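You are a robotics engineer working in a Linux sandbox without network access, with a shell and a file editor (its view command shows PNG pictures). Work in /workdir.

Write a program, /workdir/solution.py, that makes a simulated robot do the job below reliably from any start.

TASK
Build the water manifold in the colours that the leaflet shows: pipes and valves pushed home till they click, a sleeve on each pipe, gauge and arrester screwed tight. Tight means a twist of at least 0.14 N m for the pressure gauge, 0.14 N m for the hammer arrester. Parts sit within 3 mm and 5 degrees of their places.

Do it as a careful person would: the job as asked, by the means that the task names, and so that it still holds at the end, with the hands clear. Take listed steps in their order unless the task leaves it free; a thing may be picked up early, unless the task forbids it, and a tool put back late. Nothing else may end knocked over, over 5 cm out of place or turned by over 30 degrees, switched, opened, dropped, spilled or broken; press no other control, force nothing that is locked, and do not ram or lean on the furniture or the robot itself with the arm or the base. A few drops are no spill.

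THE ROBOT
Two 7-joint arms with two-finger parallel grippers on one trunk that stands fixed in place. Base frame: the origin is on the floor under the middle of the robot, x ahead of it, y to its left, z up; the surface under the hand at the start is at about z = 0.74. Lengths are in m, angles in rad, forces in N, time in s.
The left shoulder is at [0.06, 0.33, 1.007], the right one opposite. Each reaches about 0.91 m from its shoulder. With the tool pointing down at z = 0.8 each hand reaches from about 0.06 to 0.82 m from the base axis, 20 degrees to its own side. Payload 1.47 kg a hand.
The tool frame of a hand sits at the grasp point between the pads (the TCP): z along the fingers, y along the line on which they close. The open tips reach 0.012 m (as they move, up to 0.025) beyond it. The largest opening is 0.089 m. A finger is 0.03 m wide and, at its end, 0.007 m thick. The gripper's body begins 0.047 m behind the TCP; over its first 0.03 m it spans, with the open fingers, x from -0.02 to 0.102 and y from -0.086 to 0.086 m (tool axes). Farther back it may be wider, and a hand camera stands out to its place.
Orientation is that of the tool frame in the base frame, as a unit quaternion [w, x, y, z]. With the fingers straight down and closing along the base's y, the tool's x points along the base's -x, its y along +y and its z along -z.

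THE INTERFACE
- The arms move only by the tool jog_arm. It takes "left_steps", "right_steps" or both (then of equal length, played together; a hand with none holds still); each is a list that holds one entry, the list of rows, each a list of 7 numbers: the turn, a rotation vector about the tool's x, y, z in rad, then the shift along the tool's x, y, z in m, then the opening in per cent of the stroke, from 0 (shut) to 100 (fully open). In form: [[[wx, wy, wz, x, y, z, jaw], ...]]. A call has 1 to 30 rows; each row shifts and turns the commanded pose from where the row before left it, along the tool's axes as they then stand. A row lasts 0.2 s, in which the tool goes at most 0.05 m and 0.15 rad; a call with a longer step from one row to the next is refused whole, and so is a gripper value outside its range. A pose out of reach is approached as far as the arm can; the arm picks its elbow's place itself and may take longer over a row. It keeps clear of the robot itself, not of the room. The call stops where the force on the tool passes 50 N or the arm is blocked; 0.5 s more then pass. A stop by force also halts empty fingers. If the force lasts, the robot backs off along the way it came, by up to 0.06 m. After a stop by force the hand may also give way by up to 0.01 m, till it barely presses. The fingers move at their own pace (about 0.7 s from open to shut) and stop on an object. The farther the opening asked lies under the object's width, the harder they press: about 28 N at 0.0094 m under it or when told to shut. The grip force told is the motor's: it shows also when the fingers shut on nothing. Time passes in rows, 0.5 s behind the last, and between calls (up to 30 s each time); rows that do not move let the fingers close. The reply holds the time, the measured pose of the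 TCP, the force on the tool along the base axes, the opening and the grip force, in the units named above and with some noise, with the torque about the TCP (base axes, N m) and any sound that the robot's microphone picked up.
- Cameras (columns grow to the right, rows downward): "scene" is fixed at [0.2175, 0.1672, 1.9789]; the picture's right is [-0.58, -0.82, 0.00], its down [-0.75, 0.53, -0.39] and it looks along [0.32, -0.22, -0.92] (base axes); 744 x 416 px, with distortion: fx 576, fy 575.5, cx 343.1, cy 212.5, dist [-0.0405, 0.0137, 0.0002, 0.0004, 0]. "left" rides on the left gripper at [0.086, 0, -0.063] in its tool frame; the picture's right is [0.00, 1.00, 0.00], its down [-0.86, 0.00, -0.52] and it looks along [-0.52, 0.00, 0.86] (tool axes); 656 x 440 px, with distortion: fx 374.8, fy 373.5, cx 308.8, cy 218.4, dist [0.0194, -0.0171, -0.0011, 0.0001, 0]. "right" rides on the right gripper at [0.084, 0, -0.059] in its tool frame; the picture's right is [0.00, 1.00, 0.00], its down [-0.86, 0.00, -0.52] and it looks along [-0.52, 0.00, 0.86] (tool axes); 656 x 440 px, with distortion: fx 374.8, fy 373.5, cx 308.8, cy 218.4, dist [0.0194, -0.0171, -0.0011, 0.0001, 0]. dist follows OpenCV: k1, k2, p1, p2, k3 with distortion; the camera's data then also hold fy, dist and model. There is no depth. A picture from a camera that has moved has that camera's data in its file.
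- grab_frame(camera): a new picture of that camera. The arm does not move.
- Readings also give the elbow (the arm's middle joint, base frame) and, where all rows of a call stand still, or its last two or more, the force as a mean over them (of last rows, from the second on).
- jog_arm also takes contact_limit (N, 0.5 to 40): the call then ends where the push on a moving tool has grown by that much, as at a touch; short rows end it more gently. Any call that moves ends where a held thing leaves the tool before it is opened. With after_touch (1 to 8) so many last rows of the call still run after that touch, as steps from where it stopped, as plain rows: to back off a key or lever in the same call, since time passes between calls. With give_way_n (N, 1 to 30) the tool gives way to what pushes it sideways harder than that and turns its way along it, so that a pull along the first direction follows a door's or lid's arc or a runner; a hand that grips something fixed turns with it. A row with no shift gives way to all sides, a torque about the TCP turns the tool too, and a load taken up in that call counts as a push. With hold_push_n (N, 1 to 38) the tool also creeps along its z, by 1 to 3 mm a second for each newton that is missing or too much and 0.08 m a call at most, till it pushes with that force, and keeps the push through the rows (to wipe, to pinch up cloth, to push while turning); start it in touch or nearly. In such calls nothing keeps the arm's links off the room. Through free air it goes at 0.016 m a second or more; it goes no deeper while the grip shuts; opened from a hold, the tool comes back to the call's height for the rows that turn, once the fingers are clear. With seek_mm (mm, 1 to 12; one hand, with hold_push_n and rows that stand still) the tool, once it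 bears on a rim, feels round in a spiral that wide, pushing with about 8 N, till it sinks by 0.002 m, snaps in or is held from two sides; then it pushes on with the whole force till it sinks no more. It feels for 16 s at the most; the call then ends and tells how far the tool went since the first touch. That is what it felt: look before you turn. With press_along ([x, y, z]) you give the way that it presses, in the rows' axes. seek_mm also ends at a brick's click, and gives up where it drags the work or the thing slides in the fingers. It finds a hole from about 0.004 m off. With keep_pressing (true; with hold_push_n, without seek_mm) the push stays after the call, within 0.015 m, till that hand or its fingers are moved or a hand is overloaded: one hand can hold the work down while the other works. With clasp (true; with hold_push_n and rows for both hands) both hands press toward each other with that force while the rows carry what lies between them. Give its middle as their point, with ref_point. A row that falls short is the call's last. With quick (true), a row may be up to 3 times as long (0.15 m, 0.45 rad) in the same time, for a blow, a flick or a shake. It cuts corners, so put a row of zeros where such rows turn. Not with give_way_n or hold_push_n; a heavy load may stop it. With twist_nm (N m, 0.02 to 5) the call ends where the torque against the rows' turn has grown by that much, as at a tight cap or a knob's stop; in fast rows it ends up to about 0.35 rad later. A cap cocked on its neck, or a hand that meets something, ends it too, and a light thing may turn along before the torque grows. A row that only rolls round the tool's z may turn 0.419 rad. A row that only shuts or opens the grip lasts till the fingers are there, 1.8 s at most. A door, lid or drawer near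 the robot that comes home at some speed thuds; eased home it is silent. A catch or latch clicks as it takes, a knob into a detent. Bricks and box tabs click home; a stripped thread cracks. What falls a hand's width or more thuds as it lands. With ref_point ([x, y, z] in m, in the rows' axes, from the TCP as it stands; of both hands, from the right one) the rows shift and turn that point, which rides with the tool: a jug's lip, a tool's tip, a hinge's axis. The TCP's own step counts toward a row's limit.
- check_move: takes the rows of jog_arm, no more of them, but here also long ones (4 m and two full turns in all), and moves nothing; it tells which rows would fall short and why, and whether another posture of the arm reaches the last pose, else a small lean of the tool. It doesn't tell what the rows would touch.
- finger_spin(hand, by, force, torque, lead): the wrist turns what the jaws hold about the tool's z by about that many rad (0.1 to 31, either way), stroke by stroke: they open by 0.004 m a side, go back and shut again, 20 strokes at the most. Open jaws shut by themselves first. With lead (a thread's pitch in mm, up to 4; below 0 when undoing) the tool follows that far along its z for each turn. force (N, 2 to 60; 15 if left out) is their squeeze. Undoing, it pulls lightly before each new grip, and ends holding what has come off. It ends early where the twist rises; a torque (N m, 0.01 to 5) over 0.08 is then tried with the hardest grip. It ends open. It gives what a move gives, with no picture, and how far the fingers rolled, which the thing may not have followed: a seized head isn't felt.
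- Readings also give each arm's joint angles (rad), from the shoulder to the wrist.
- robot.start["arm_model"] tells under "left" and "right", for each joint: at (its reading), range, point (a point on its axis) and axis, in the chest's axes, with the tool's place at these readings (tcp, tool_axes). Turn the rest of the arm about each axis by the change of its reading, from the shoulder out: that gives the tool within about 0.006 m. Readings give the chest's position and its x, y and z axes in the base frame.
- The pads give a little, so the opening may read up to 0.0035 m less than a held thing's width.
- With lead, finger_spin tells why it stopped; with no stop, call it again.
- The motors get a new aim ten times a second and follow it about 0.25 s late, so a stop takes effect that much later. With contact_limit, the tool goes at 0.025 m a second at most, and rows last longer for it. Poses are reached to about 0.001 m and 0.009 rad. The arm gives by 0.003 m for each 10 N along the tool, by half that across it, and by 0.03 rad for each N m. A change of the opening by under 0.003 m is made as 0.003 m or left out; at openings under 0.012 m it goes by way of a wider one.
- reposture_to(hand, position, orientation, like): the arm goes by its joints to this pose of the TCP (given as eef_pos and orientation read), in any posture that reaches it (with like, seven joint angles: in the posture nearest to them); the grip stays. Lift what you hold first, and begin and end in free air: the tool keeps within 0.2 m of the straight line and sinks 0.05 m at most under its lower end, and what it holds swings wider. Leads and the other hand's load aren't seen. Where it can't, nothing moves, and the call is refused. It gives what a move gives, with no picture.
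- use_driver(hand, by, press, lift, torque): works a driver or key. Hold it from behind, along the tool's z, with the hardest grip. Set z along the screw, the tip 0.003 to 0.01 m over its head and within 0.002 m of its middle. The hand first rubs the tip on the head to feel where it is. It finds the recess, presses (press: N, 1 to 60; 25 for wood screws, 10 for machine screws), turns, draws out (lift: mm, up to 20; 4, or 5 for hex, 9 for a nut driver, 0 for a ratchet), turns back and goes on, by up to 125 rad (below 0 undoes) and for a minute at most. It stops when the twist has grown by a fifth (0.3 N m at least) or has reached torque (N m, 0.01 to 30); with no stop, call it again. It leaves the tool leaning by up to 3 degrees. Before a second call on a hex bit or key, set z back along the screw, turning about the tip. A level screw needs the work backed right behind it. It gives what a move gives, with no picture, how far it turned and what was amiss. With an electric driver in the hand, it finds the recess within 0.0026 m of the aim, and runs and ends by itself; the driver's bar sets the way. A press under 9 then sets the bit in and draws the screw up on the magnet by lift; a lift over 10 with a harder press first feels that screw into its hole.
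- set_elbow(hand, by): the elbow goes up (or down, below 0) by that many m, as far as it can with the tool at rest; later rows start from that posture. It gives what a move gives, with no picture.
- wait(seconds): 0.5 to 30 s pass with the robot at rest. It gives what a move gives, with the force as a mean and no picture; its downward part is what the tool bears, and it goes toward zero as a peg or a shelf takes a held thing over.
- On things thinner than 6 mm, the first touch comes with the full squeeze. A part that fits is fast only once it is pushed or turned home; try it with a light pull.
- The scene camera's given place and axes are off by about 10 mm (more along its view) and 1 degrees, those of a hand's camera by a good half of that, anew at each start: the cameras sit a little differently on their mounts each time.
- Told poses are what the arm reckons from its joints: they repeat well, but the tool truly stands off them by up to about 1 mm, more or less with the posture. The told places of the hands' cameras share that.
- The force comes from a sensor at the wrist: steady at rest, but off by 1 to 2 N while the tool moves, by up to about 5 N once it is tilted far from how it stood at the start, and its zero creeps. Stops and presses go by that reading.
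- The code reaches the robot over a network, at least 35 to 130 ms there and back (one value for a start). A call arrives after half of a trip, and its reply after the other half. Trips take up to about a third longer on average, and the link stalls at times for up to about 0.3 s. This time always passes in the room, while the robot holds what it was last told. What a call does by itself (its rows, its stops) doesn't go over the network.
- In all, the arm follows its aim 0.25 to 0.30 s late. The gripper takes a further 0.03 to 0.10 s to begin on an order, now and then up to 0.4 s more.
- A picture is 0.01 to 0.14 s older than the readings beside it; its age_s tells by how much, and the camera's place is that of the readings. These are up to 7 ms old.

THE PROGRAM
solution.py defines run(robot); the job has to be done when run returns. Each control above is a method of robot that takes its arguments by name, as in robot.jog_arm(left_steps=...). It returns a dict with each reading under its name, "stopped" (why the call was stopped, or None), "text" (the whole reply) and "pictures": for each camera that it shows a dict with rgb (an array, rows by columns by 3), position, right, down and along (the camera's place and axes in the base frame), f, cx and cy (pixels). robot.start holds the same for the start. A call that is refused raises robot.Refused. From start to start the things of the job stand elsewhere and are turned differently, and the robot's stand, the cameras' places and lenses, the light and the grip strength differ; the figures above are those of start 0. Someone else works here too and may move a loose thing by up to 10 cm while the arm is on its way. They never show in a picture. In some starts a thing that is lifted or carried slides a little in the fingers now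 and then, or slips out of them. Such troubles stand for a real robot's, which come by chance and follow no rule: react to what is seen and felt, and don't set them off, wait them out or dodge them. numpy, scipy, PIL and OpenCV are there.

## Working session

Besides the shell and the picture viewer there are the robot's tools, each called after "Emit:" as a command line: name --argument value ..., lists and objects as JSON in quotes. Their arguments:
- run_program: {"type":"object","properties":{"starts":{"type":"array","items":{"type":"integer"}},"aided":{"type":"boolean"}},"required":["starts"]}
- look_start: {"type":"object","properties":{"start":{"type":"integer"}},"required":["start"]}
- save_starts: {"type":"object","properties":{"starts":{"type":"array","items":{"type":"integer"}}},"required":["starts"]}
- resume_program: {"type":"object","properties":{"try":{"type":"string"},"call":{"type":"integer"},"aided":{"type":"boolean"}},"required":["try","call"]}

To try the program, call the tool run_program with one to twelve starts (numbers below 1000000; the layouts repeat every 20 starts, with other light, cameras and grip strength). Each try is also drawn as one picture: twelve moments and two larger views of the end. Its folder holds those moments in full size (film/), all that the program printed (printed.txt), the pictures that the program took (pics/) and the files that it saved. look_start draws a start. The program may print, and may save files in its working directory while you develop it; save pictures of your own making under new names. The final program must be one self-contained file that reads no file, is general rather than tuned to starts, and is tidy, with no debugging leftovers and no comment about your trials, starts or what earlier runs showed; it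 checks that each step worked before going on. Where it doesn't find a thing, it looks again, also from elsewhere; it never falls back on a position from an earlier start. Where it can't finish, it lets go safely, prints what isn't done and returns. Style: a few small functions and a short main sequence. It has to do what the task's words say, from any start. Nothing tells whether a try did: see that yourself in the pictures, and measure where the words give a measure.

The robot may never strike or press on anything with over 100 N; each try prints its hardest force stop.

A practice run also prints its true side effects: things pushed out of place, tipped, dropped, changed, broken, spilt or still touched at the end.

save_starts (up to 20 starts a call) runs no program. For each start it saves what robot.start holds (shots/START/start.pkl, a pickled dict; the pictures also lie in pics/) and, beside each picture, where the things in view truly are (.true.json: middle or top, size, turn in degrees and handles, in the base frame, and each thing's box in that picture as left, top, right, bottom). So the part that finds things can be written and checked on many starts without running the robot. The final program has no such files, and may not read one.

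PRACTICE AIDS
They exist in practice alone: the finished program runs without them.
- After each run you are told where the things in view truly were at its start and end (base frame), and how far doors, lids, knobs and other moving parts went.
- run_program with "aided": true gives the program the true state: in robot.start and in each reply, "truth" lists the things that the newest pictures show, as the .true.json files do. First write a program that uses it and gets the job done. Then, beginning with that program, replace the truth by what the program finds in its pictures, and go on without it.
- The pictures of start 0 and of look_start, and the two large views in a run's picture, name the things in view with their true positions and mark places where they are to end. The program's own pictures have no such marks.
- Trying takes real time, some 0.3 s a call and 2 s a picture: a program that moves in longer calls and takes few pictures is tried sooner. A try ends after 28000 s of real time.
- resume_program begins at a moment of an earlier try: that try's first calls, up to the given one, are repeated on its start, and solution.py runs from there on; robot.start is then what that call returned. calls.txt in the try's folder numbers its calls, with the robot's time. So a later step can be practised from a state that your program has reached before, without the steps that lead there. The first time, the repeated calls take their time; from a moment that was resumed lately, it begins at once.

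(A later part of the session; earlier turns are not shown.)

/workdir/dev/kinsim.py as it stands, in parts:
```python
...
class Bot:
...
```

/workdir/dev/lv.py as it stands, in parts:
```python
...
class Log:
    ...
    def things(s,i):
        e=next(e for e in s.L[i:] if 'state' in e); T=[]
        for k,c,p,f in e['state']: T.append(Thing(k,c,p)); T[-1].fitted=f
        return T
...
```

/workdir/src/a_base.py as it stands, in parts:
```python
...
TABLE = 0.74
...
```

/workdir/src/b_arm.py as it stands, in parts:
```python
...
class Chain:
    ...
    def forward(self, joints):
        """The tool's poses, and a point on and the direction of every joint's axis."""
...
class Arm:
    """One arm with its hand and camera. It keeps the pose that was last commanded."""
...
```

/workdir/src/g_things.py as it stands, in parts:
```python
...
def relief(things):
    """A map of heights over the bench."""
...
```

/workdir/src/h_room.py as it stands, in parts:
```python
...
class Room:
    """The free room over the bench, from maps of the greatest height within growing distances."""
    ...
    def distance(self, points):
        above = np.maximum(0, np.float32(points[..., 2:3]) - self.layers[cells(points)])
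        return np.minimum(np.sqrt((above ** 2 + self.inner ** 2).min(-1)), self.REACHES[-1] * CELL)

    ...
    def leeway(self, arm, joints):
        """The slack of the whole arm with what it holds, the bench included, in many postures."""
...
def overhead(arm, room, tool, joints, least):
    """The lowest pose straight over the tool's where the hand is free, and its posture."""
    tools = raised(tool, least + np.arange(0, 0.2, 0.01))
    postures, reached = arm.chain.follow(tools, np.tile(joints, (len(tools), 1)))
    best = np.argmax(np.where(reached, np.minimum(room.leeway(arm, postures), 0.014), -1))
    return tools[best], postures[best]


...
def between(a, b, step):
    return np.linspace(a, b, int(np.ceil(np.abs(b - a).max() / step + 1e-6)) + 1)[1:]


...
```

View /workdir/tmp/m.png

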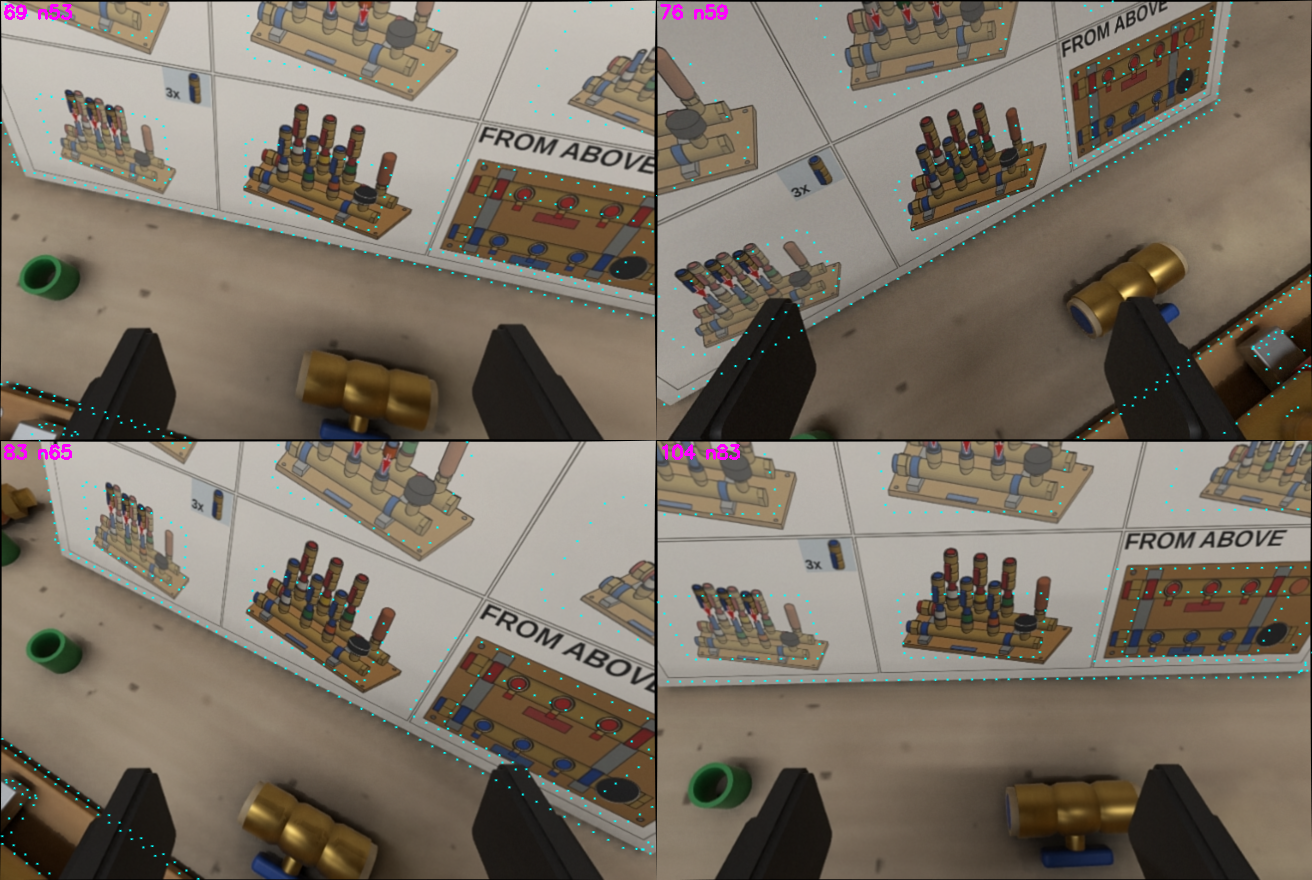

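```bash
cd /workdir/dev; cat > x.py <<'EOF'
from lv import *
from kinsim import Bot
g=Log(12,1)
i=next(i for i,e in enumerate(g.L) if e['what']=='in' and e['name']=='set_down')
e=g.L[i]; T=g.things(i); arm=Arm(Bot(1),'right'); A=e['arms']['right']
arm.held=T[A['held']]; arm.grip=A['grip']; arm.opening=.0428
room=Room([t for t in T if t is not arm.held and t.pose is not None])
a=np.array([0.151,1.156,0.012,0.713,0.355,1.241,1.602]); b=np.array([0.489,0.876,0.006,1.127,0.185,1.297,0.819])
Q=between(a,b,.05); print(room.leeway(arm,Q)*1000); print(arm.chain.forward(Q)[0][:,:3,3])
print(e['args'])
q0=np.array(next(x for x in g.L[i::-1] if x['what']=='call')['rep']['right_joint angles'])
print(room.leeway(arm,q0[None]))
tool,q=overhead(arm,room,e['args'][1]@arm.grip,e['args'][2],.015); print(tool,room.leeway(arm,q[None]))
EOF
OMP_NUM_THREADS=1 python3 x.py; python3 lv.py 12 0 | cut -c1-200 | head -90
```

```text
[27.    27.    27.    27.    27.    27.    27.    27.    27.    27.    27.    27.    27.    27.    27.    25.868]
[[ 0.758 -0.131  0.82 ]
 [ 0.75  -0.12   0.82 ]
 [ 0.741 -0.108  0.82 ]
 [ 0.732 -0.097  0.821]
 [ 0.722 -0.086  0.821]
 [ 0.713 -0.076  0.822]
 [ 0.703 -0.065  0.823]
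 [ 0.693 -0.056  0.823]
 [ 0.682 -0.046  0.824]
 [ 0.672 -0.037  0.824]
 [ 0.661 -0.029  0.825]
 [ 0.65  -0.02   0.826]
 [ 0.639 -0.013  0.826]
 [ 0.627 -0.005  0.827]
 [ 0.616  0.002  0.828]
 [ 0.604  0.008  0.829]]
['right', array([[-0.664, -0.242, -0.707,  0.405],
       [ 0.664,  0.242, -0.707,  0.06 ],
       [ 0.342, -0.94 ,  0.   ,  0.754],
       [ 0.   ,  0.   ,  0.   ,  1.   ]]), array([0.827, 0.708, 0.   , 1.586, 0.015, 1.197, 0.033]), 'list']
[0.02]
[[ 0.665  0.706 -0.242  0.413]
 [ 0.663 -0.708 -0.242  0.058]
 [-0.343  0.001 -0.94   0.783]
 [ 0.     0.     0.     1.   ]] [0.014]
55    read_leaflet {'red': ['white', 'yellow', 'green'], 'blue': ['white', 'green', 'red']}
55 ===== ['gauge']
57 -- gauge left stop [ 0.48  -0.09   0.774] z1.0 cost 1.3 w 50.0 op 66.0 grip [ 1. -2. 13.] [-0.04  0.17 -0.98]
64    confirm 0.0006286887448221368
69   EXC set_down Setback('the arm was stopped on its way')
71   EXC set_down Setback('the arm was stopped on its way')
71   EXC recover Setback('the arm was stopped on its way')
73   EXC set_down Setback('it slipped out of the fingers')
73   EXC recover Setback('it slipped out of the fingers')
120 -- gauge right stop [ 0.435 -0.165  0.774] z1.0 cost 3.1 w 50.0 op 66.0 grip [ 0. 11. 17.] [ 0.   -0.53 -0.85]
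125    confirm 0.0007993464628125724
141    confirm 0.003256475810786308
143 -- gauge right final cost 0.2 w 50.0 op 66.0 grip [-0. -0. 14.] [ 0.  0. -1.]
147    confirm 0.0013979668831582415
163    screw_tight True
168    confirm 0.003201156185983406
168 ===== ['arrester']
170 -- arrester left stop [0.42  0.24  0.792] z1.0 cost 4.1 w 26.0 op 33.0 grip [-0. 17. 43.] [ 0.   -0.71 -0.71]
176    confirm 0.0009008433573844954
195    confirm 0.00043388260960502967
197 -- arrester right final cost 0.0 w 26.1 op 42.1 grip [-0. -0. 48.] [ 0.  0. -1.]
203    confirm 0.004929131531118458
219    screw_tight False
224   EXC confirm Setback('it is not where it was')
272 -- arrester left stop [ 0.435 -0.165  0.792] z1.0 cost 1.7 w 26.0 op 42.0 grip [ 7.  4. 46.] [-0.43 -0.25 -0.87]
277   EXC confirm Setback('it is not where it was')
277   EXC take Setback('it is not where it was')
317 -- arrester left stop [0.42  0.24  0.792] z1.0 cost 1.8 w 26.0 op 42.0 grip [-4. -4. 47.] [ 0.24  0.24 -0.94]
323   EXC confirm Setback('it is not where it was')
323   EXC take Setback('it is not where it was')
369 -- arrester left stop [ 0.465 -0.09   0.792] z1.0 cost 3.7 w 26.0 op 42.0 grip [ 0. 17. 13.] [-0.   -0.87 -0.5 ]
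377    confirm 0.004512371337383636
382   EXC take Setback('the fingers did not close on it')
431 -- arrester left stop [ 0.465 -0.09   0.792] z1.0 cost 2.9 w 26.0 op 42.0 grip [ 0. 17. 40.] [-0.   -0.87 -0.5 ]
438    confirm 0.009847718725560672
438   EXC take Setback('it has been moved')
440 -- arrester left stop [ 0.465 -0.09   0.792] z1.0 cost 2.7 w 26.0 op 42.0 grip [ 0. 17. 13.] [-0.   -0.87 -0.5 ]
444    confirm 0.005093271387974607
448   EXC take Setback('the fingers did not close on it')
498 ===== ['red pipe']
500 -- red pipe left final cost 0.4 w 16.0 op 32.0 grip [-1.  3. 36.] [ 0.04 -0.17 -0.98]
508    confirm 0.001590479144529533
534    confirm 0.0035785097418704337
534 ===== ['red pipe']
536 -- red pipe right final cost 0.5 w 16.0 op 32.0 grip [-1. -2. 36.] [ 0.09  0.15 -0.98]
544    confirm 0.0022148877909621417
573   EXC confirm Setback('it is not where it was')
622 -- white sleeve left stop [ 0.435 -0.135  0.75 ] z1.0 cost 2.2 w 23.0 op 39.0 grip [-1.  2. 18.] [ 0.09 -0.15 -0.98]
628    confirm 0.0010131207152737076
645   EXC confirm Setback('it is not where it was')
645   EXC set_down Setback('it is not where it was')
647   EXC next_move Setback('no hand can take it')
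692   EXC next_move Setback('no hand can take it')
747   EXC next_move Setback('no hand can take it')
799   EXC next_move Setback('no hand can take it')
847   EXC next_move Setback('no hand can take it')
847 ===== ['red pipe']
849 -- red pipe right final cost 0.1 w 16.0 op 32.0 grip [ 0. -0. 36.] [ 0.  0. -1.]
853    confirm 0.0017418400004496348
882   EXC confirm Setback('it is not where it was')
934 -- red pipe right stop [0.42  0.24  0.748] z0.0 cost 6.0 w 16.0 op 23.0 grip [-0. 23. 24.] [ 0.   -0.98 -0.17]
940    confirm 0.0017507741196243487
958    confirm 0.0008648972637757546
960 -- red pipe right final cost 1.9 w 16.0 op 32.0 grip [ 0. 19. 34.] [-0.   -0.5  -0.86]
966    confirm 0.0008762385029544295
996    confirm 0.0023409183068525685
996 ===== ['blue pipe']
998 -- blue pipe left final cost 0.1 w 16.0 op 32.0 grip [ 0. -0. 36.] [-0.  0. -1.]
1004    confirm 0.0008455113498480604
1031   EXC confirm Setback('it is not where it was')
1358   EXC next_move Setback('no hand can take it')
1406   EXC next_move Setback('no hand can take it')
1458 ===== ['blue pipe']
1460 -- blue pipe right final cost 0.1 w 16.0 op 32.0 grip [ 0.  0. 36.] [-0. -0. -1.]
1466    confirm 0.00274645721524934
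1494   EXC confirm Setback('it is not where it was')
2050 ===== ['blue pipe']
2052 -- blue pipe right final cost 0.0 w 16.0 op 32.0 grip [ 0. -0. 36.] [-0. -0. -1.]
2057    confirm 0.0021945465600378133
2085   EXC confirm Setback('it is not where it was')
2384 -- blue pipe right stop [0.42  0.24  0.748] z-0.0 cost 5.8 w 16.0 op 32.0 grip [ 0. 23. 16.] [-0.   -0.98  0.17]
2389   EXC confirm Setback('it is not where it was')
2389   EXC take Setback('it is not where it was')
2587 ===== ['white sleeve']
2589 -- white sleeve right final cost 0.6 w 23.0 op 39.0 grip [-0. -0. 16.] [-0.  0. -1.]
2594    confirm 0.00027088977311579
2614    confirm 0.010713890445810115
2614 -- white sleeve right final cost 0.7 w 23.0 op 39.0 grip [ 0. -0. 16.] [-0.  0. -1.]
2618    confirm 0.0002575883585754779
2627   EXC set_down Setback('it slipped out of the fingers')
```

```bash
cd /workdir/dev; cat >> x.py <<'EOF'
H=relief([t for t in T if t is not arm.held and t.pose is not None])
im=np.uint8(np.clip((H-TABLE)/.12,0,1)*255); cv2.imwrite('/workdir/tmp/m.png',im[::-1,::-1])
print(room.distance(np.array([[.685,-.03,.80],[.685,-.03,.83],[.64,-.1,.76]])), T[0].pose, [ (str(t),t.pose is None) for t in T])
EOF
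OMP_NUM_THREADS=1 python3 x.py | tail -6
```

```text
[0.02]
[[ 0.665  0.706 -0.242  0.413]
 [ 0.663 -0.708 -0.242  0.058]
 [-0.343  0.001 -0.94   0.783]
 [ 0.     0.     0.     1.   ]] [0.014]
[0.099 0.099 0.099] None [('board', True), ('leaflet', True), ('rack', False), ('red pipe', False), ('red pipe', False), ('red pipe', False), ('blue pipe', False), ('blue pipe', False), ('blue pipe', False), ('gauge', False), ('arrester', False), ('red valve', False), ('red valve', False), ('red valve', False), ('blue valve', False), ('blue valve', False), ('blue valve', False), ('blue sleeve', True), ('blue sleeve', True), ('blue sleeve', True), ('orange sleeve', False), ('orange sleeve', False), ('white sleeve', False)]
```

View /workdir/tmp/m.png

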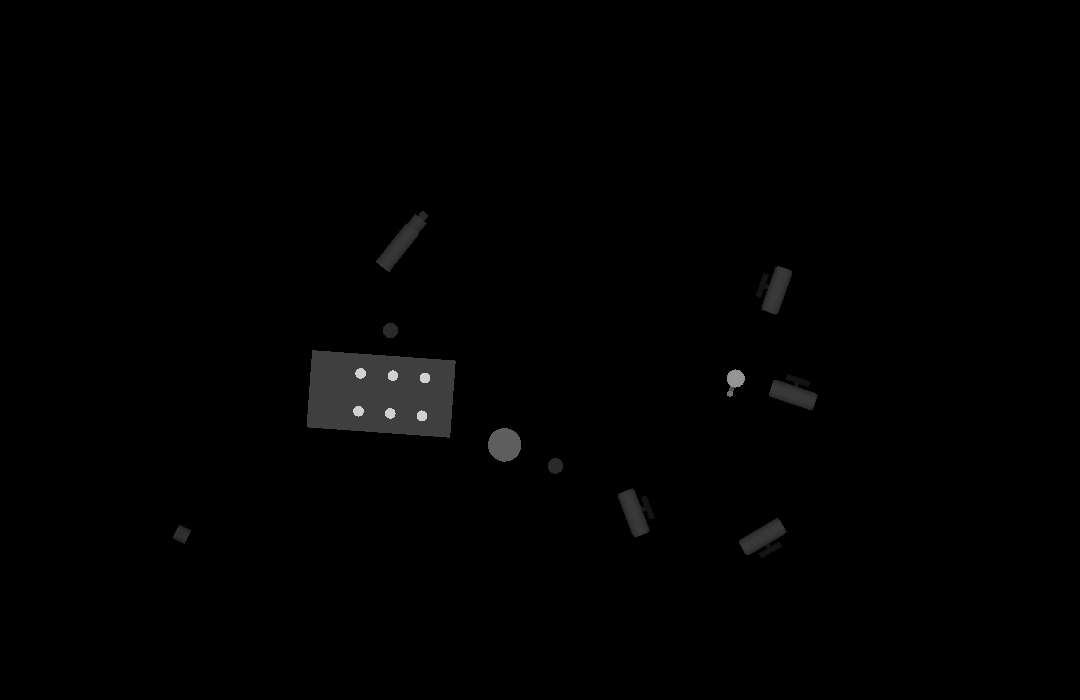

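```bash
cd /workdir/dev; python3 lv.py 12 0 143 224 | cut -c1-330; python3 lv.py 12 0 500 573 | cut -c1-330
```

```text
143 238s r jog 1r [ 0.1  0.3 -0. ]  [ 440.  -156.1  843.5] y-120 l-32 F [1. 0. 0.] o89.0 stops so far: 2, the hardest at 77 N
143 -- gauge right final cost 0.2 w 50.0 op 66.0 grip [-0. -0. 14.] [ 0.  0. -1.]
144 239s r jog 1r [0. 0. 0.]  [ 440.  -156.1  843.5] y-120 l-32 F [ 1.  0. -0.] o89.0 stops so far: 2, the hardest at 77 N
145 241s r rep   [ 433.  -168.5  837.9] y-135 l-0 F [1. 0. 0.] o89.0 stops so far: 2, the hardest at 77 N
147   PIC 227
147    confirm 0.0013979668831582415
148 243s r jog 4r [ 0.7 -1.3 -0. ]  [ 432.8 -166.8  837.9] y-135 l-0 F [ 1.  0. -0.] o65.9 stops so far: 2, the hardest at 77 N
149 246s r jog 11r [-0.  0. 50.] {'contact_limit': 4} [ 432.4 -167.1  788.6] y-135 l-0 F [ 0. -0.  0.] o65.9 stops so far: 2, the hardest at 77 N
150 248s r jog 1r [0. 0. 0.]  [ 432.4 -167.2  788.7] y-135 l-0 F [-0. -1.  3.] o49.6 stops so far: 2, the hardest at 77 N
151 249s r jog 2r [ -0.2   0.2 -21.1]  [ 432.3 -167.3  809.5] y-135 l-0 F [ 1.  0. -1.] o49.6 stops so far: 2, the hardest at 77 N
152 251s r rep   [ 512.1 -194.2  855.3] y170 l-0 F [ 0.  0. -0.] o49.6 stops so far: 2, the hardest at 77 N
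153 253s r rep   [ 579.5 -239.6  905. ] y115 l0 F [ 0.  0. -1.] o49.6 stops so far: 2, the hardest at 77 N
154 254s r rep   [ 579.5 -239.6  875.1] y115 l0 F [ 0.  0. -1.] o49.6 stops so far: 2, the hardest at 77 N
156   PIC 243
157 257s r rep   [ 592.4 -266.6  882.3] y115 l-1 F [ 0.  0. -0.] o49.6 stops so far: 2, the hardest at 77 N
158 258s r jog 3r [ 0.2  0.  14. ]  [ 591.9 -266.8  868.6] y115 l-1 F [ 0.  0. -1.] o49.6 stops so far: 2, the hardest at 77 N
159 260s r jog 6r [ 0.2  0.  15.4] {'contact_limit': 4} [ 592.3 -266.4  860.6] y115 l-1 F [0. 0. 0.] o49.6 stops so far: 2, the hardest at 77 N | stopped in row 5 (right hand): the force on the tool changed by as much as was asked; the commanded pose now lies on the 
160 266s r jog 3r [0. 0. 0.] {'hold_push_n': 8, 'seek_mm': 3} [ 593.5 -262.1  855.5] y115 l-1 F [ 1. -0.  1.] o49.6 the right tool went since the first touch: [0.0006, 0.0044, -0.0052] | stops so far: 2, the hardest at 77 N | stopped in row 3 (right hand): it sank and bears a
161 268s r jog 1r [0.  0.  2.2] {'contact_limit': 4} [ 593.5 -262.   855.5] y115 l-1 F [0. 0. 1.] o49.6 stops so far: 2, the hardest at 77 N | stopped in row 1 (right hand): the force on the tool changed by as much as was asked; the commanded pose now lies on the 
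162 334s r fin  {'by': 31, 'lead': 1.41, 'torque': 0.22} [ 594.7 -264.   851.9] y24 l-0 F [ 0.  0. -0.] o73.6 stops so far: 2, the hardest at 77 N | fingers rolled: 17.279 | strokes: 7
163 380s r fin  {'by': 31, 'lead': 1.41, 'torque': 0.22} [ 593.8 -263.8  850.9] y170 l1 F [ 1.  0. -0.] o73.3 stops so far: 2, the hardest at 77 N | fingers rolled: 7.645 | strokes: 5 | stopped: the twist at the wrist rose to the torque asked for
163    screw_tight True
164 381s r jog 1r [0. 0. 0.]  [ 593.8 -263.8  851. ] y170 l1 F [1. 0. 0.] o83.2 stops so far: 2, the hardest at 77 N
165 383s r jog 5r [  0.5   1.  -50.1]  [ 593.4 -263.8  901.1] y170 l1 F [ 1.  0. -0.] o83.2 stops so far: 2, the hardest at 77 N
166 384s r jog 1r [0. 0. 0.]  [ 593.4 -263.9  901. ] y170 l1 F [ 1.  0. -0.] o89.0 stops so far: 2, the hardest at 77 N
168   PIC 264
168    confirm 0.003201156185983406
168 ===== ['arrester']
169 386s l jog 1r [ 0.1 -0.2 -0.8]  [ 329.7  480.1 1102.1] y-180 l17 F [ 0.  0. -0.] o89.0 stops so far: 2, the hardest at 77 N
170 387s r jog 1r [-0.4  0.2 -0.1]  [ 593.4 -263.9  901. ] y170 l1 F [1. 0. 0.] o89.0 stops so far: 2, the hardest at 77 N
170 -- arrester left stop [0.42  0.24  0.792] z1.0 cost 4.1 w 26.0 op 33.0 grip [-0. 17. 43.] [ 0.   -0.71 -0.71]
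171 392s r rep   [ 329.4 -479.7 1100.1] y180 l17 F [ 0. -0. -0.] o89.0 stops so far: 2, the hardest at 77 N
172 392s l jog 1r [0. 0. 0.]  [ 329.7  480.1 1102.1] y-180 l17 F [ 0. -0. -0.] o89.0 stops so far: 2, the hardest at 77 N
173 395s l rep   [ 544.6  412.9 1018.7] y128 l18 F [ 0.  0. -0.] o89.0 stops so far: 2, the hardest at 77 N
174 397s l rep   [678.5 259.1 819.6] y86 l45 F [ 0. -0. -0.] o89.0 stops so far: 2, the hardest at 77 N
176   PIC 283
176    confirm 0.0009008433573844954
177 400s l jog 4r [-0.4 -0.9 -0.4]  [679.4 258.6 819.4] y86 l45 F [ 0.  0. -0.] o32.6 stops so far: 2, the hardest at 77 N
178 403s l jog 11r [-35.4  -0.   35.4] {'contact_limit': 4} [680.  258.8 770. ] y86 l45 F [-0. -0. -0.] o32.6 stops so far: 2, the hardest at 77 N
179 404s l jog 1r [0. 0. 0.]  [680.  258.8 770.1] y86 l45 F [-0. -0.  0.] o26.2 stops so far: 2, the hardest at 77 N
180 406s l jog 3r [ 28.5  -0.3 -28.6]  [679.7 258.4 809.3] y86 l45 F [-0.  0. -2.] o26.2 stops so far: 2, the hardest at 77 N
181 408s l rep   [679.5 258.4 867.9] y86 l45 F [-0. -0. -1.] o26.2 stops so far: 2, the hardest at 77 N
182 409s l rep   [600.2 239.3 905.1] y118 l24 F [-0.  0. -1.] o26.2 stops so far: 2, the hardest at 77 N
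183 412s l rep   [518.4 238.4 950.2] y174 l-24 F [ 0.  0. -1.] o26.2 stops so far: 2, the hardest at 77 N
184 414s l rep   [434.2 248.6 999.9] y-150 l-45 F [-0.  0. -1.] o26.2 stops so far: 2, the hardest at 77 N
185 415s l rep   [434.7 248.8 850. ] y-150 l-45 F [-0.  0. -2.] o26.2 stops so far: 2, the hardest at 77 N
187   PIC 299
188 417s l jog 1r [-0.8  0.8  0.8]  [433.9 247.9 849.8] y-150 l-45 F [-0.  0. -1.] o26.2 stops so far: 2, the hardest at 77 N
189 418s l jog 2r [ 4.9 -0.   5. ] {'contact_limit': 3} [434.5 247.2 843.3] y-150 l-45 F [-0.  0. -1.] o26.2 stops so far: 2, the hardest at 77 N
190 420s l jog 11r [ 8.4 -0.   8.5] {'contact_limit': 2.5} [434.8 247.6 837.5] y-150 l-45 F [-0. -0. -0.] o26.2 stops so far: 2, the hardest at 77 N | stopped in row 8 (left hand): the force on the tool changed by as much as was asked; the commanded pose now lies on the r
191 421s l jog 1r [0. 0. 0.]  [434.8 247.6 837.4] y-150 l-45 F [-0. -0. -0.] o36.5 stops so far: 2, the hardest at 77 N
192 423s l jog 5r [-35.1  -0.  -35.4]  [434.2 247.9 887.3] y-150 l-45 F [-0.  0. -0.] o36.5 stops so far: 2, the hardest at 77 N
193 424s l jog 1r [0. 0. 0.]  [434.  247.6 887.2] y-150 l-45 F [-0.  0. -0.] o89.0 stops so far: 2, the hardest at 77 N
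195   PIC 312
195    confirm 0.00043388260960502967
196 426s l jog 1r [-0.4 -0.4  0.6]  [434.  247.6 887.2] y-150 l-45 F [-0.  0. -0.] o89.0 stops so far: 2, the hardest at 77 N
197 427s r jog 1r [-0.5 -0.3 -0.3]  [ 330.  -479.5 1100.4] y180 l17 F [ 1. -0.  0.] o89.0 stops so far: 2, the hardest at 77 N
197 -- arrester right final cost 0.0 w 26.1 op 42.1 grip [-0. -0. 48.] [ 0.  0. -1.]
198 430s l rep   [ 329.1  480.2 1100.3] y-180 l17 F [-0.  0. -0.] o89.0 stops so far: 2, the hardest at 77 N
199 431s r jog 1r [0. 0. 0.]  [ 329.4 -478.9 1100.2] y180 l17 F [ 0.  0. -0.] o89.0 stops so far: 2, the hardest at 77 N
200 433s r rep   [ 559.2 -209.7 1082.9] y-159 l8 F [ 1.  0. -0.] o89.0 stops so far: 2, the hardest at 77 N
201 435s r rep   [420.3 240.6 889.7] y-135 l0 F [ 0. -1.  0.] o89.0 stops so far: 2, the hardest at 77 N
203   PIC 329
203    confirm 0.004929131531118458
204 438s r jog 4r [-6.5 -0.4 -0. ]  [415.9 236.2 889.9] y-135 l0 F [ 1.  0. -0.] o41.6 stops so far: 2, the hardest at 77 N
205 440s r jog 10r [ 0. -0. 50.] {'contact_limit': 4} [415.8 235.9 840.1] y-135 l0 F [ 1.  0. -0.] o41.6 stops so far: 2, the hardest at 77 N
206 442s r jog 1r [0. 0. 0.]  [415.8 235.9 840.3] y-135 l0 F [ 1.  0. -0.] o26.2 stops so far: 2, the hardest at 77 N
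207 443s r jog 2r [ -0.2   0.1 -20.4]  [416.  236.1 861.1] y-135 l0 F [ 0. -0. -1.] o26.2 stops so far: 2, the hardest at 77 N
208 444s r rep   [415.6 235.8 959.8] y-135 l-0 F [ 1.  0. -1.] o26.2 stops so far: 2, the hardest at 77 N
209 447s r rep   [ 652.8 -268.5  927.1] y-175 l0 F [ 1.  0. -1.] o26.2 stops so far: 2, the hardest at 77 N
211   PIC 344
212 450s r rep   [ 663.8 -269.5  939.1] y-175 l12 F [ 1. -0. -1.] o26.2 stops so far: 2, the hardest at 77 N
213 452s r jog 3r [-3.  -0.  13.7]  [ 663.2 -269.6  925.2] y-175 l12 F [ 1.  0. -1.] o26.2 stops so far: 2, the hardest at 77 N
214 453s r jog 6r [-3.2 -0.  14.7] {'contact_limit': 4} [ 664.  -269.5  910.7] y-175 l12 F [ 0.  0. -1.] o26.2 stops so far: 2, the hardest at 77 N
215 474s r fin  {'by': 31, 'lead': 1.41, 'torque': 0.22} [ 663.9 -269.1  909. ] y175 l12 F [ 1. -0. -0.] o0.0 heard: thud, thud, thud | stops so far: 2, the hardest at 77 N | fingers rolled: 3.316 | strokes: 2 | stopped: the grip shut on nothing
216 476s r fin  {'by': 31, 'lead': 1.41, 'torque': 0.22} [ 663.9 -269.1  909.1] y175 l12 F [ 1.  0. -0.] o0.0 stops so far: 2, the hardest at 77 N | fingers rolled: 0.0 | strokes: 0 | stopped: the jaws are shut, and hold nothing
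217 478s r fin  {'by': 31, 'lead': 1.41, 'torque': 0.22} [ 663.9 -269.1  909. ] y175 l12 F [ 1. -0. -0.] o0.0 stops so far: 2, the hardest at 77 N | fingers rolled: 0.0 | strokes: 0 | stopped: the jaws are shut, and hold nothing
218 480s r fin  {'by': 31, 'lead': 1.41, 'torque': 0.22} [ 663.9 -269.1  909. ] y175 l12 F [ 1. -0. -1.] o0.0 stops so far: 2, the hardest at 77 N | fingers rolled: 0.0 | strokes: 0 | stopped: the jaws are shut, and hold nothing
219 482s r fin  {'by': 31, 'lead': 1.41, 'torque': 0.22} [ 663.9 -269.2  909. ] y175 l12 F [ 1.  0. -0.] o0.0 stops so far: 2, the hardest at 77 N | fingers rolled: 0.0 | strokes: 0 | stopped: the jaws are shut, and hold nothing
219    screw_tight False
220 483s r jog 1r [0. 0. 0.]  [ 663.9 -269.1  909. ] y175 l12 F [ 1.  0. -0.] o9.9 stops so far: 2, the hardest at 77 N
221 485s r jog 5r [ 10.2  -1.7 -48.9]  [ 663.6 -269.9  958.8] y175 l12 F [ 1.  0. -0.] o9.9 stops so far: 2, the hardest at 77 N
222 486s r jog 1r [0. 0. 0.]  [ 663.6 -269.9  959.3] y175 l12 F [1. 0. 0.] o88.3 stops so far: 2, the hardest at 77 N
224   PIC 366
224   EXC confirm Setback('it is not where it was')
500 837s r jog 1r [ 0.1 -0.3  0.2]  [ 475.6 -219.8  970.4] y158 l60 F [ 0. -0. -0.] o88.3 stops so far: 2, the hardest at 77 N
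500 -- red pipe left final cost 0.4 w 16.0 op 32.0 grip [-1.  3. 36.] [ 0.04 -0.17 -0.98]
501 840s r rep   [ 459.3 -395.8 1023.2] y144 l45 F [ 1. -0. -0.] o88.3 stops so far: 2, the hardest at 77 N
502 842s r rep   [ 381.  -480.9 1049.5] y156 l18 F [ 0. -0.  0.] o88.3 stops so far: 2, the hardest at 77 N
503 843s r rep   [ 330.1 -480.2 1100.6] y-180 l17 F [ 0. -0.  0.] o88.3 stops so far: 2, the hardest at 77 N
504 844s l jog 1r [0. 0. 0.]  [ 330.1  480.1 1100.2] y180 l17 F [-0.  0.  0.] o89.0 stops so far: 2, the hardest at 77 N
505 846s l rep   [ 512.9  389.2 1040.6] y120 l6 F [-0. -0. -0.] o89.0 stops so far: 2, the hardest at 77 N
506 848s l rep   [615.  183.2 879.9] y59 l10 F [-0. -0.  0.] o89.0 stops so far: 2, the hardest at 77 N
508   PIC 782
508    confirm 0.001590479144529533
509 852s l jog 4r [-1.4  0.7 -0.2]  [614.1 183.9 878.8] y59 l10 F [ 0. -0.  0.] o32.0 stops so far: 2, the hardest at 77 N
510 855s l jog 11r [-8.7 -0.  49.2] {'contact_limit': 4} [614.6 183.9 828.7] y59 l10 F [ 0. -0.  0.] o31.7 stops so far: 2, the hardest at 77 N
511 856s l jog 1r [0. 0. 0.]  [614.7 183.9 828.6] y59 l10 F [ 1. -0.  0.] o15.7 stops so far: 2, the hardest at 77 N
512 857s l jog 2r [  6.9  -0.1 -39. ]  [614.1 183.9 868.3] y59 l10 F [-0. -0. -0.] o15.7 stops so far: 2, the hardest at 77 N
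513 858s l rep   [614.4 184.  928.5] y59 l10 F [0. 0. 0.] o15.7 stops so far: 2, the hardest at 77 N
514 860s l rep   [653.5  74.8 938.5] y102 l6 F [0. 0. 0.] o15.7 stops so far: 2, the hardest at 77 N
515 862s l rep   [657.  -53.7 949.2] y144 l10 F [-0. -0.  0.] o15.7 stops so far: 2, the hardest at 77 N
516 863s l rep   [657.3 -53.7 918.9] y144 l10 F [ 0. -0. -1.] o15.7 stops so far: 2, the hardest at 77 N
518   PIC 799
519 866s l rep   [680.9 -70.5 925.8] y144 l10 F [0. 0. 0.] o15.7 stops so far: 2, the hardest at 77 N
520 867s l jog 3r [-2.3 -0.1 13.8]  [680.8 -70.3 912.5] y144 l10 F [ 0. -0. -0.] o15.7 stops so far: 2, the hardest at 77 N
521 869s l jog 11r [-5.2 -0.1 31.1] {'contact_limit': 4} [680.5 -70.2 905.7] y144 l10 F [-0.  0.  0.] o15.7 stops so far: 2, the hardest at 77 N | stopped in row 5 (left hand): the force on the tool changed by as much as was asked; the commanded pose now lies on the r
522 876s l jog 3r [0. 0. 0.] {'hold_push_n': 8, 'seek_mm': 3} [682.  -65.7 882.8] y145 l9 F [ 0. -0.  1.] o15.7 the left tool went since the first touch: [0.0011, 0.0046, -0.0228] | stops so far: 2, the hardest at 77 N | stopped in row 3 (left hand): it sank and bears aga
523 877s l jog 1r [-0.4 -0.1  2.4] {'contact_limit': 4} [682.1 -65.8 882.7] y145 l9 F [-1.  0.  4.] o15.7 stops so far: 2, the hardest at 77 N
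524 880s l jog 10r [0. 0. 0.] {'hold_push_n': 30} [682.4 -67.4 881.9] y145 l11 F [-15.   8.  30.] o15.7 stops so far: 2, the hardest at 77 N
525 882s l jog 1r [0. 0. 0.]  [682.4 -67.3 882.2] y145 l11 F [-0. -0.  0.] o25.6 stops so far: 2, the hardest at 77 N
526 883s l jog 5r [ 10.7   1.2 -58.2]  [683.1 -66.1 914.2] y145 l10 F [-0. -0.  0.] o25.6 stops so far: 2, the hardest at 77 N
527 884s l jog 1r [0. 0. 0.]  [683.4 -66.  917. ] y144 l10 F [-0.  0.  4.] o0.0 stops so far: 2, the hardest at 77 N
528 886s l jog 1r [14.5  3.5  2.5]  [692.2 -72.6 918.9] y145 l10 F [-0.  0.  1.] o0.0 stops so far: 2, the hardest at 77 N | stopped in row 1 (left hand): the held thing left the tool; the commanded pose is now the measured one
529 888s l jog 7r [-1.1  3.  27. ] {'contact_limit': 6} [692.6 -72.7 919. ] y145 l10 F [-0.  0.  1.] o0.0 stops so far: 2, the hardest at 77 N | stopped in row 3 (left hand): the force on the tool changed by as much as was asked; the commanded pose now lies on the r
530 891s l jog 15r [0. 0. 0.] {'hold_push_n': 38} [692.8 -72.4 918.3] y145 l11 F [-9.  6. 38.] o0.0 stops so far: 2, the hardest at 77 N
531 892s l jog 1r [ 1.4  0.2 -7.1]  [692.6 -72.  917.5] y145 l11 F [-8.  6. 31.] o0.0 heard: snap | stops so far: 2, the hardest at 77 N
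532 894s l jog 1r [0. 0. 0.]  [692.6 -71.8 917.5] y145 l11 F [-0.  0.  0.] o88.3 stops so far: 2, the hardest at 77 N
534   PIC 824
534    confirm 0.0035785097418704337
534 ===== ['red pipe']
535 898s l jog 1r [ 0.2 -0.3 -3.4]  [692.2 -72.8 892.6] y145 l9 F [0. 0. 0.] o88.3 stops so far: 2, the hardest at 77 N
536 898s r jog 1r [ 0.3  0.2 -0.5]  [ 330.3 -480.2 1100. ] y-180 l17 F [ 1. -0. -0.] o88.3 stops so far: 2, the hardest at 77 N
536 -- red pipe right final cost 0.5 w 16.0 op 32.0 grip [-1. -2. 36.] [ 0.09  0.15 -0.98]
537 900s l rep   [691.  -71.2 922. ] y145 l10 F [0. 0. 0.] o88.3 stops so far: 2, the hardest at 77 N
538 903s l rep   [ 634.4  296.5 1132.2] y160 l11 F [-0. -0.  0.] o88.3 stops so far: 2, the hardest at 77 N
539 905s l rep   [ 329.8  479.6 1099.1] y-180 l17 F [ 0. -0.  0.] o88.3 stops so far: 2, the hardest at 77 N
540 906s r jog 1r [0. 0. 0.]  [ 330.3 -480.2 1100.7] y-180 l17 F [ 1. -0. -0.] o88.3 stops so far: 2, the hardest at 77 N
541 908s r rep   [ 603.5 -278.5 1092.3] y-130 l10 F [ 1. -1. -0.] o88.3 stops so far: 2, the hardest at 77 N
542 910s r rep   [613.2 128.4 880.1] y-80 l10 F [ 0. -0. -0.] o88.3 stops so far: 2, the hardest at 77 N
544   PIC 845
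544    confirm 0.0022148877909621417
545 914s r jog 4r [-2.  -1.2 -0.4]  [611.6 126.4 879.1] y-80 l10 F [ 0.  0. -0.] o32.3 stops so far: 2, the hardest at 77 N
546 916s r jog 10r [-8.7 -0.  49.2] {'contact_limit': 4} [612.2 126.3 829.5] y-80 l10 F [ 0. -0. -0.] o32.3 stops so far: 2, the hardest at 77 N
547 917s r jog 1r [0. 0. 0.]  [612.1 126.2 829.5] y-80 l10 F [ 1. -0. -0.] o15.7 stops so far: 2, the hardest at 77 N
548 919s r jog 3r [  6.6   0.4 -40. ]  [612.4 126.3 869.9] y-80 l10 F [ 0.  0. -0.] o15.7 stops so far: 2, the hardest at 77 N
549 920s r rep   [612.7 126.4 928.9] y-80 l10 F [ 0. -0. -0.] o15.7 stops so far: 2, the hardest at 77 N
550 921s r rep   [ 666.4 -161.7 1020.7] y-120 l10 F [1. 0. 0.] o15.7 stops so far: 2, the hardest at 77 N
551 922s r rep   [ 666.9 -160.6  920.8] y-120 l10 F [ 1. -0. -0.] o15.7 stops so far: 2, the hardest at 77 N
553   PIC 861
554 925s r rep   [ 686.6 -124.5  970.1] y-120 l7 F [ 1.  0. -1.] o15.7 stops so far: 2, the hardest at 77 N
555 926s r rep   [ 686.2 -124.3  939.9] y-120 l7 F [ 0. -0. -1.] o15.7 stops so far: 2, the hardest at 77 N
556 928s r jog 3r [-1.6 -0.1 13.9]  [ 686.5 -124.4  925.6] y-120 l7 F [ 0. -0. -0.] o15.7 stops so far: 2, the hardest at 77 N
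557 930s r jog 11r [-3.6 -0.1 31.3] {'contact_limit': 4} [ 686.4 -124.5  907.4] y-120 l7 F [1. 0. 0.] o15.7 stops so far: 2, the hardest at 77 N | stopped in row 9 (right hand): the force on the tool changed by as much as was asked; the commanded pose now lies on the 
558 933s r jog 10r [0. 0. 0.] {'hold_push_n': 30} [ 690.3 -118.9  905.5] y-120 l8 F [-4.  2. 29.] o15.7 stops so far: 2, the hardest at 77 N
559 934s r jog 1r [0. 0. 0.]  [ 690.3 -118.9  905.4] y-120 l8 F [ 0. -0. -0.] o25.6 stops so far: 2, the hardest at 77 N
560 936s r jog 5r [  8.4   0.3 -58. ]  [ 687.2 -122.5  937.9] y-120 l7 F [ 1.  0. -0.] o25.6 stops so far: 2, the hardest at 77 N
561 937s r jog 1r [0. 0. 0.]  [ 687.2 -122.7  937.9] y-120 l7 F [1. 0. 0.] o0.0 stops so far: 2, the hardest at 77 N
562 938s r jog 1r [3.3 0.9 0.4]  [ 689.7 -121.   937.9] y-120 l7 F [ 0. -0. -0.] o0.0 stops so far: 2, the hardest at 77 N
563 941s r jog 12r [-5.3 -0.1 46. ] {'contact_limit': 6} [ 690.5 -120.7  891.4] y-120 l7 F [ 1. -0. -0.] o0.0 stops so far: 2, the hardest at 77 N
564 945s r jog 15r [0. 0. 0.] {'hold_push_n': 38} [ 690.7 -120.4  848.6] y-120 l7 F [-22.  -8.  39.] o0.0 stops so far: 2, the hardest at 77 N
565 946s r jog 5r [  11.6    0.8 -100.2]  [ 691.4 -121.1  921.8] y-120 l7 F [ 0.  0. -1.] o0.0 stops so far: 2, the hardest at 77 N
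566 947s r jog 1r [0. 0. 0.]  [ 691.5 -121.1  921.7] y-120 l7 F [ 0. -0. -0.] o0.0 stops so far: 2, the hardest at 77 N
567 948s r jog 1r [-0.1 -2.  -0. ]  [ 689.6 -120.   921.9] y-120 l7 F [ 0. -0. -0.] o0.0 stops so far: 2, the hardest at 77 N
568 950s r jog 8r [-3.5 -0.  29.9] {'contact_limit': 6} [ 689.5 -119.9  891.5] y-120 l7 F [ 1.  0. -0.] o0.0 stops so far: 2, the hardest at 77 N
569 954s r jog 15r [0. 0. 0.] {'hold_push_n': 38} [ 689.6 -119.6  848.9] y-120 l7 F [-22.  -8.  39.] o0.0 stops so far: 2, the hardest at 77 N
570 956s r jog 4r [ 10.    0.5 -83.9]  [ 689.5 -120.   905.2] y-120 l7 F [ 0.  0. -0.] o0.0 stops so far: 2, the hardest at 77 N
571 957s r jog 1r [0. 0. 0.]  [ 689.5 -120.   905.2] y-120 l7 F [ 0. -0. -0.] o89.0 stops so far: 2, the hardest at 77 N
573   PIC 892
573   EXC confirm Setback('it is not where it was')
```

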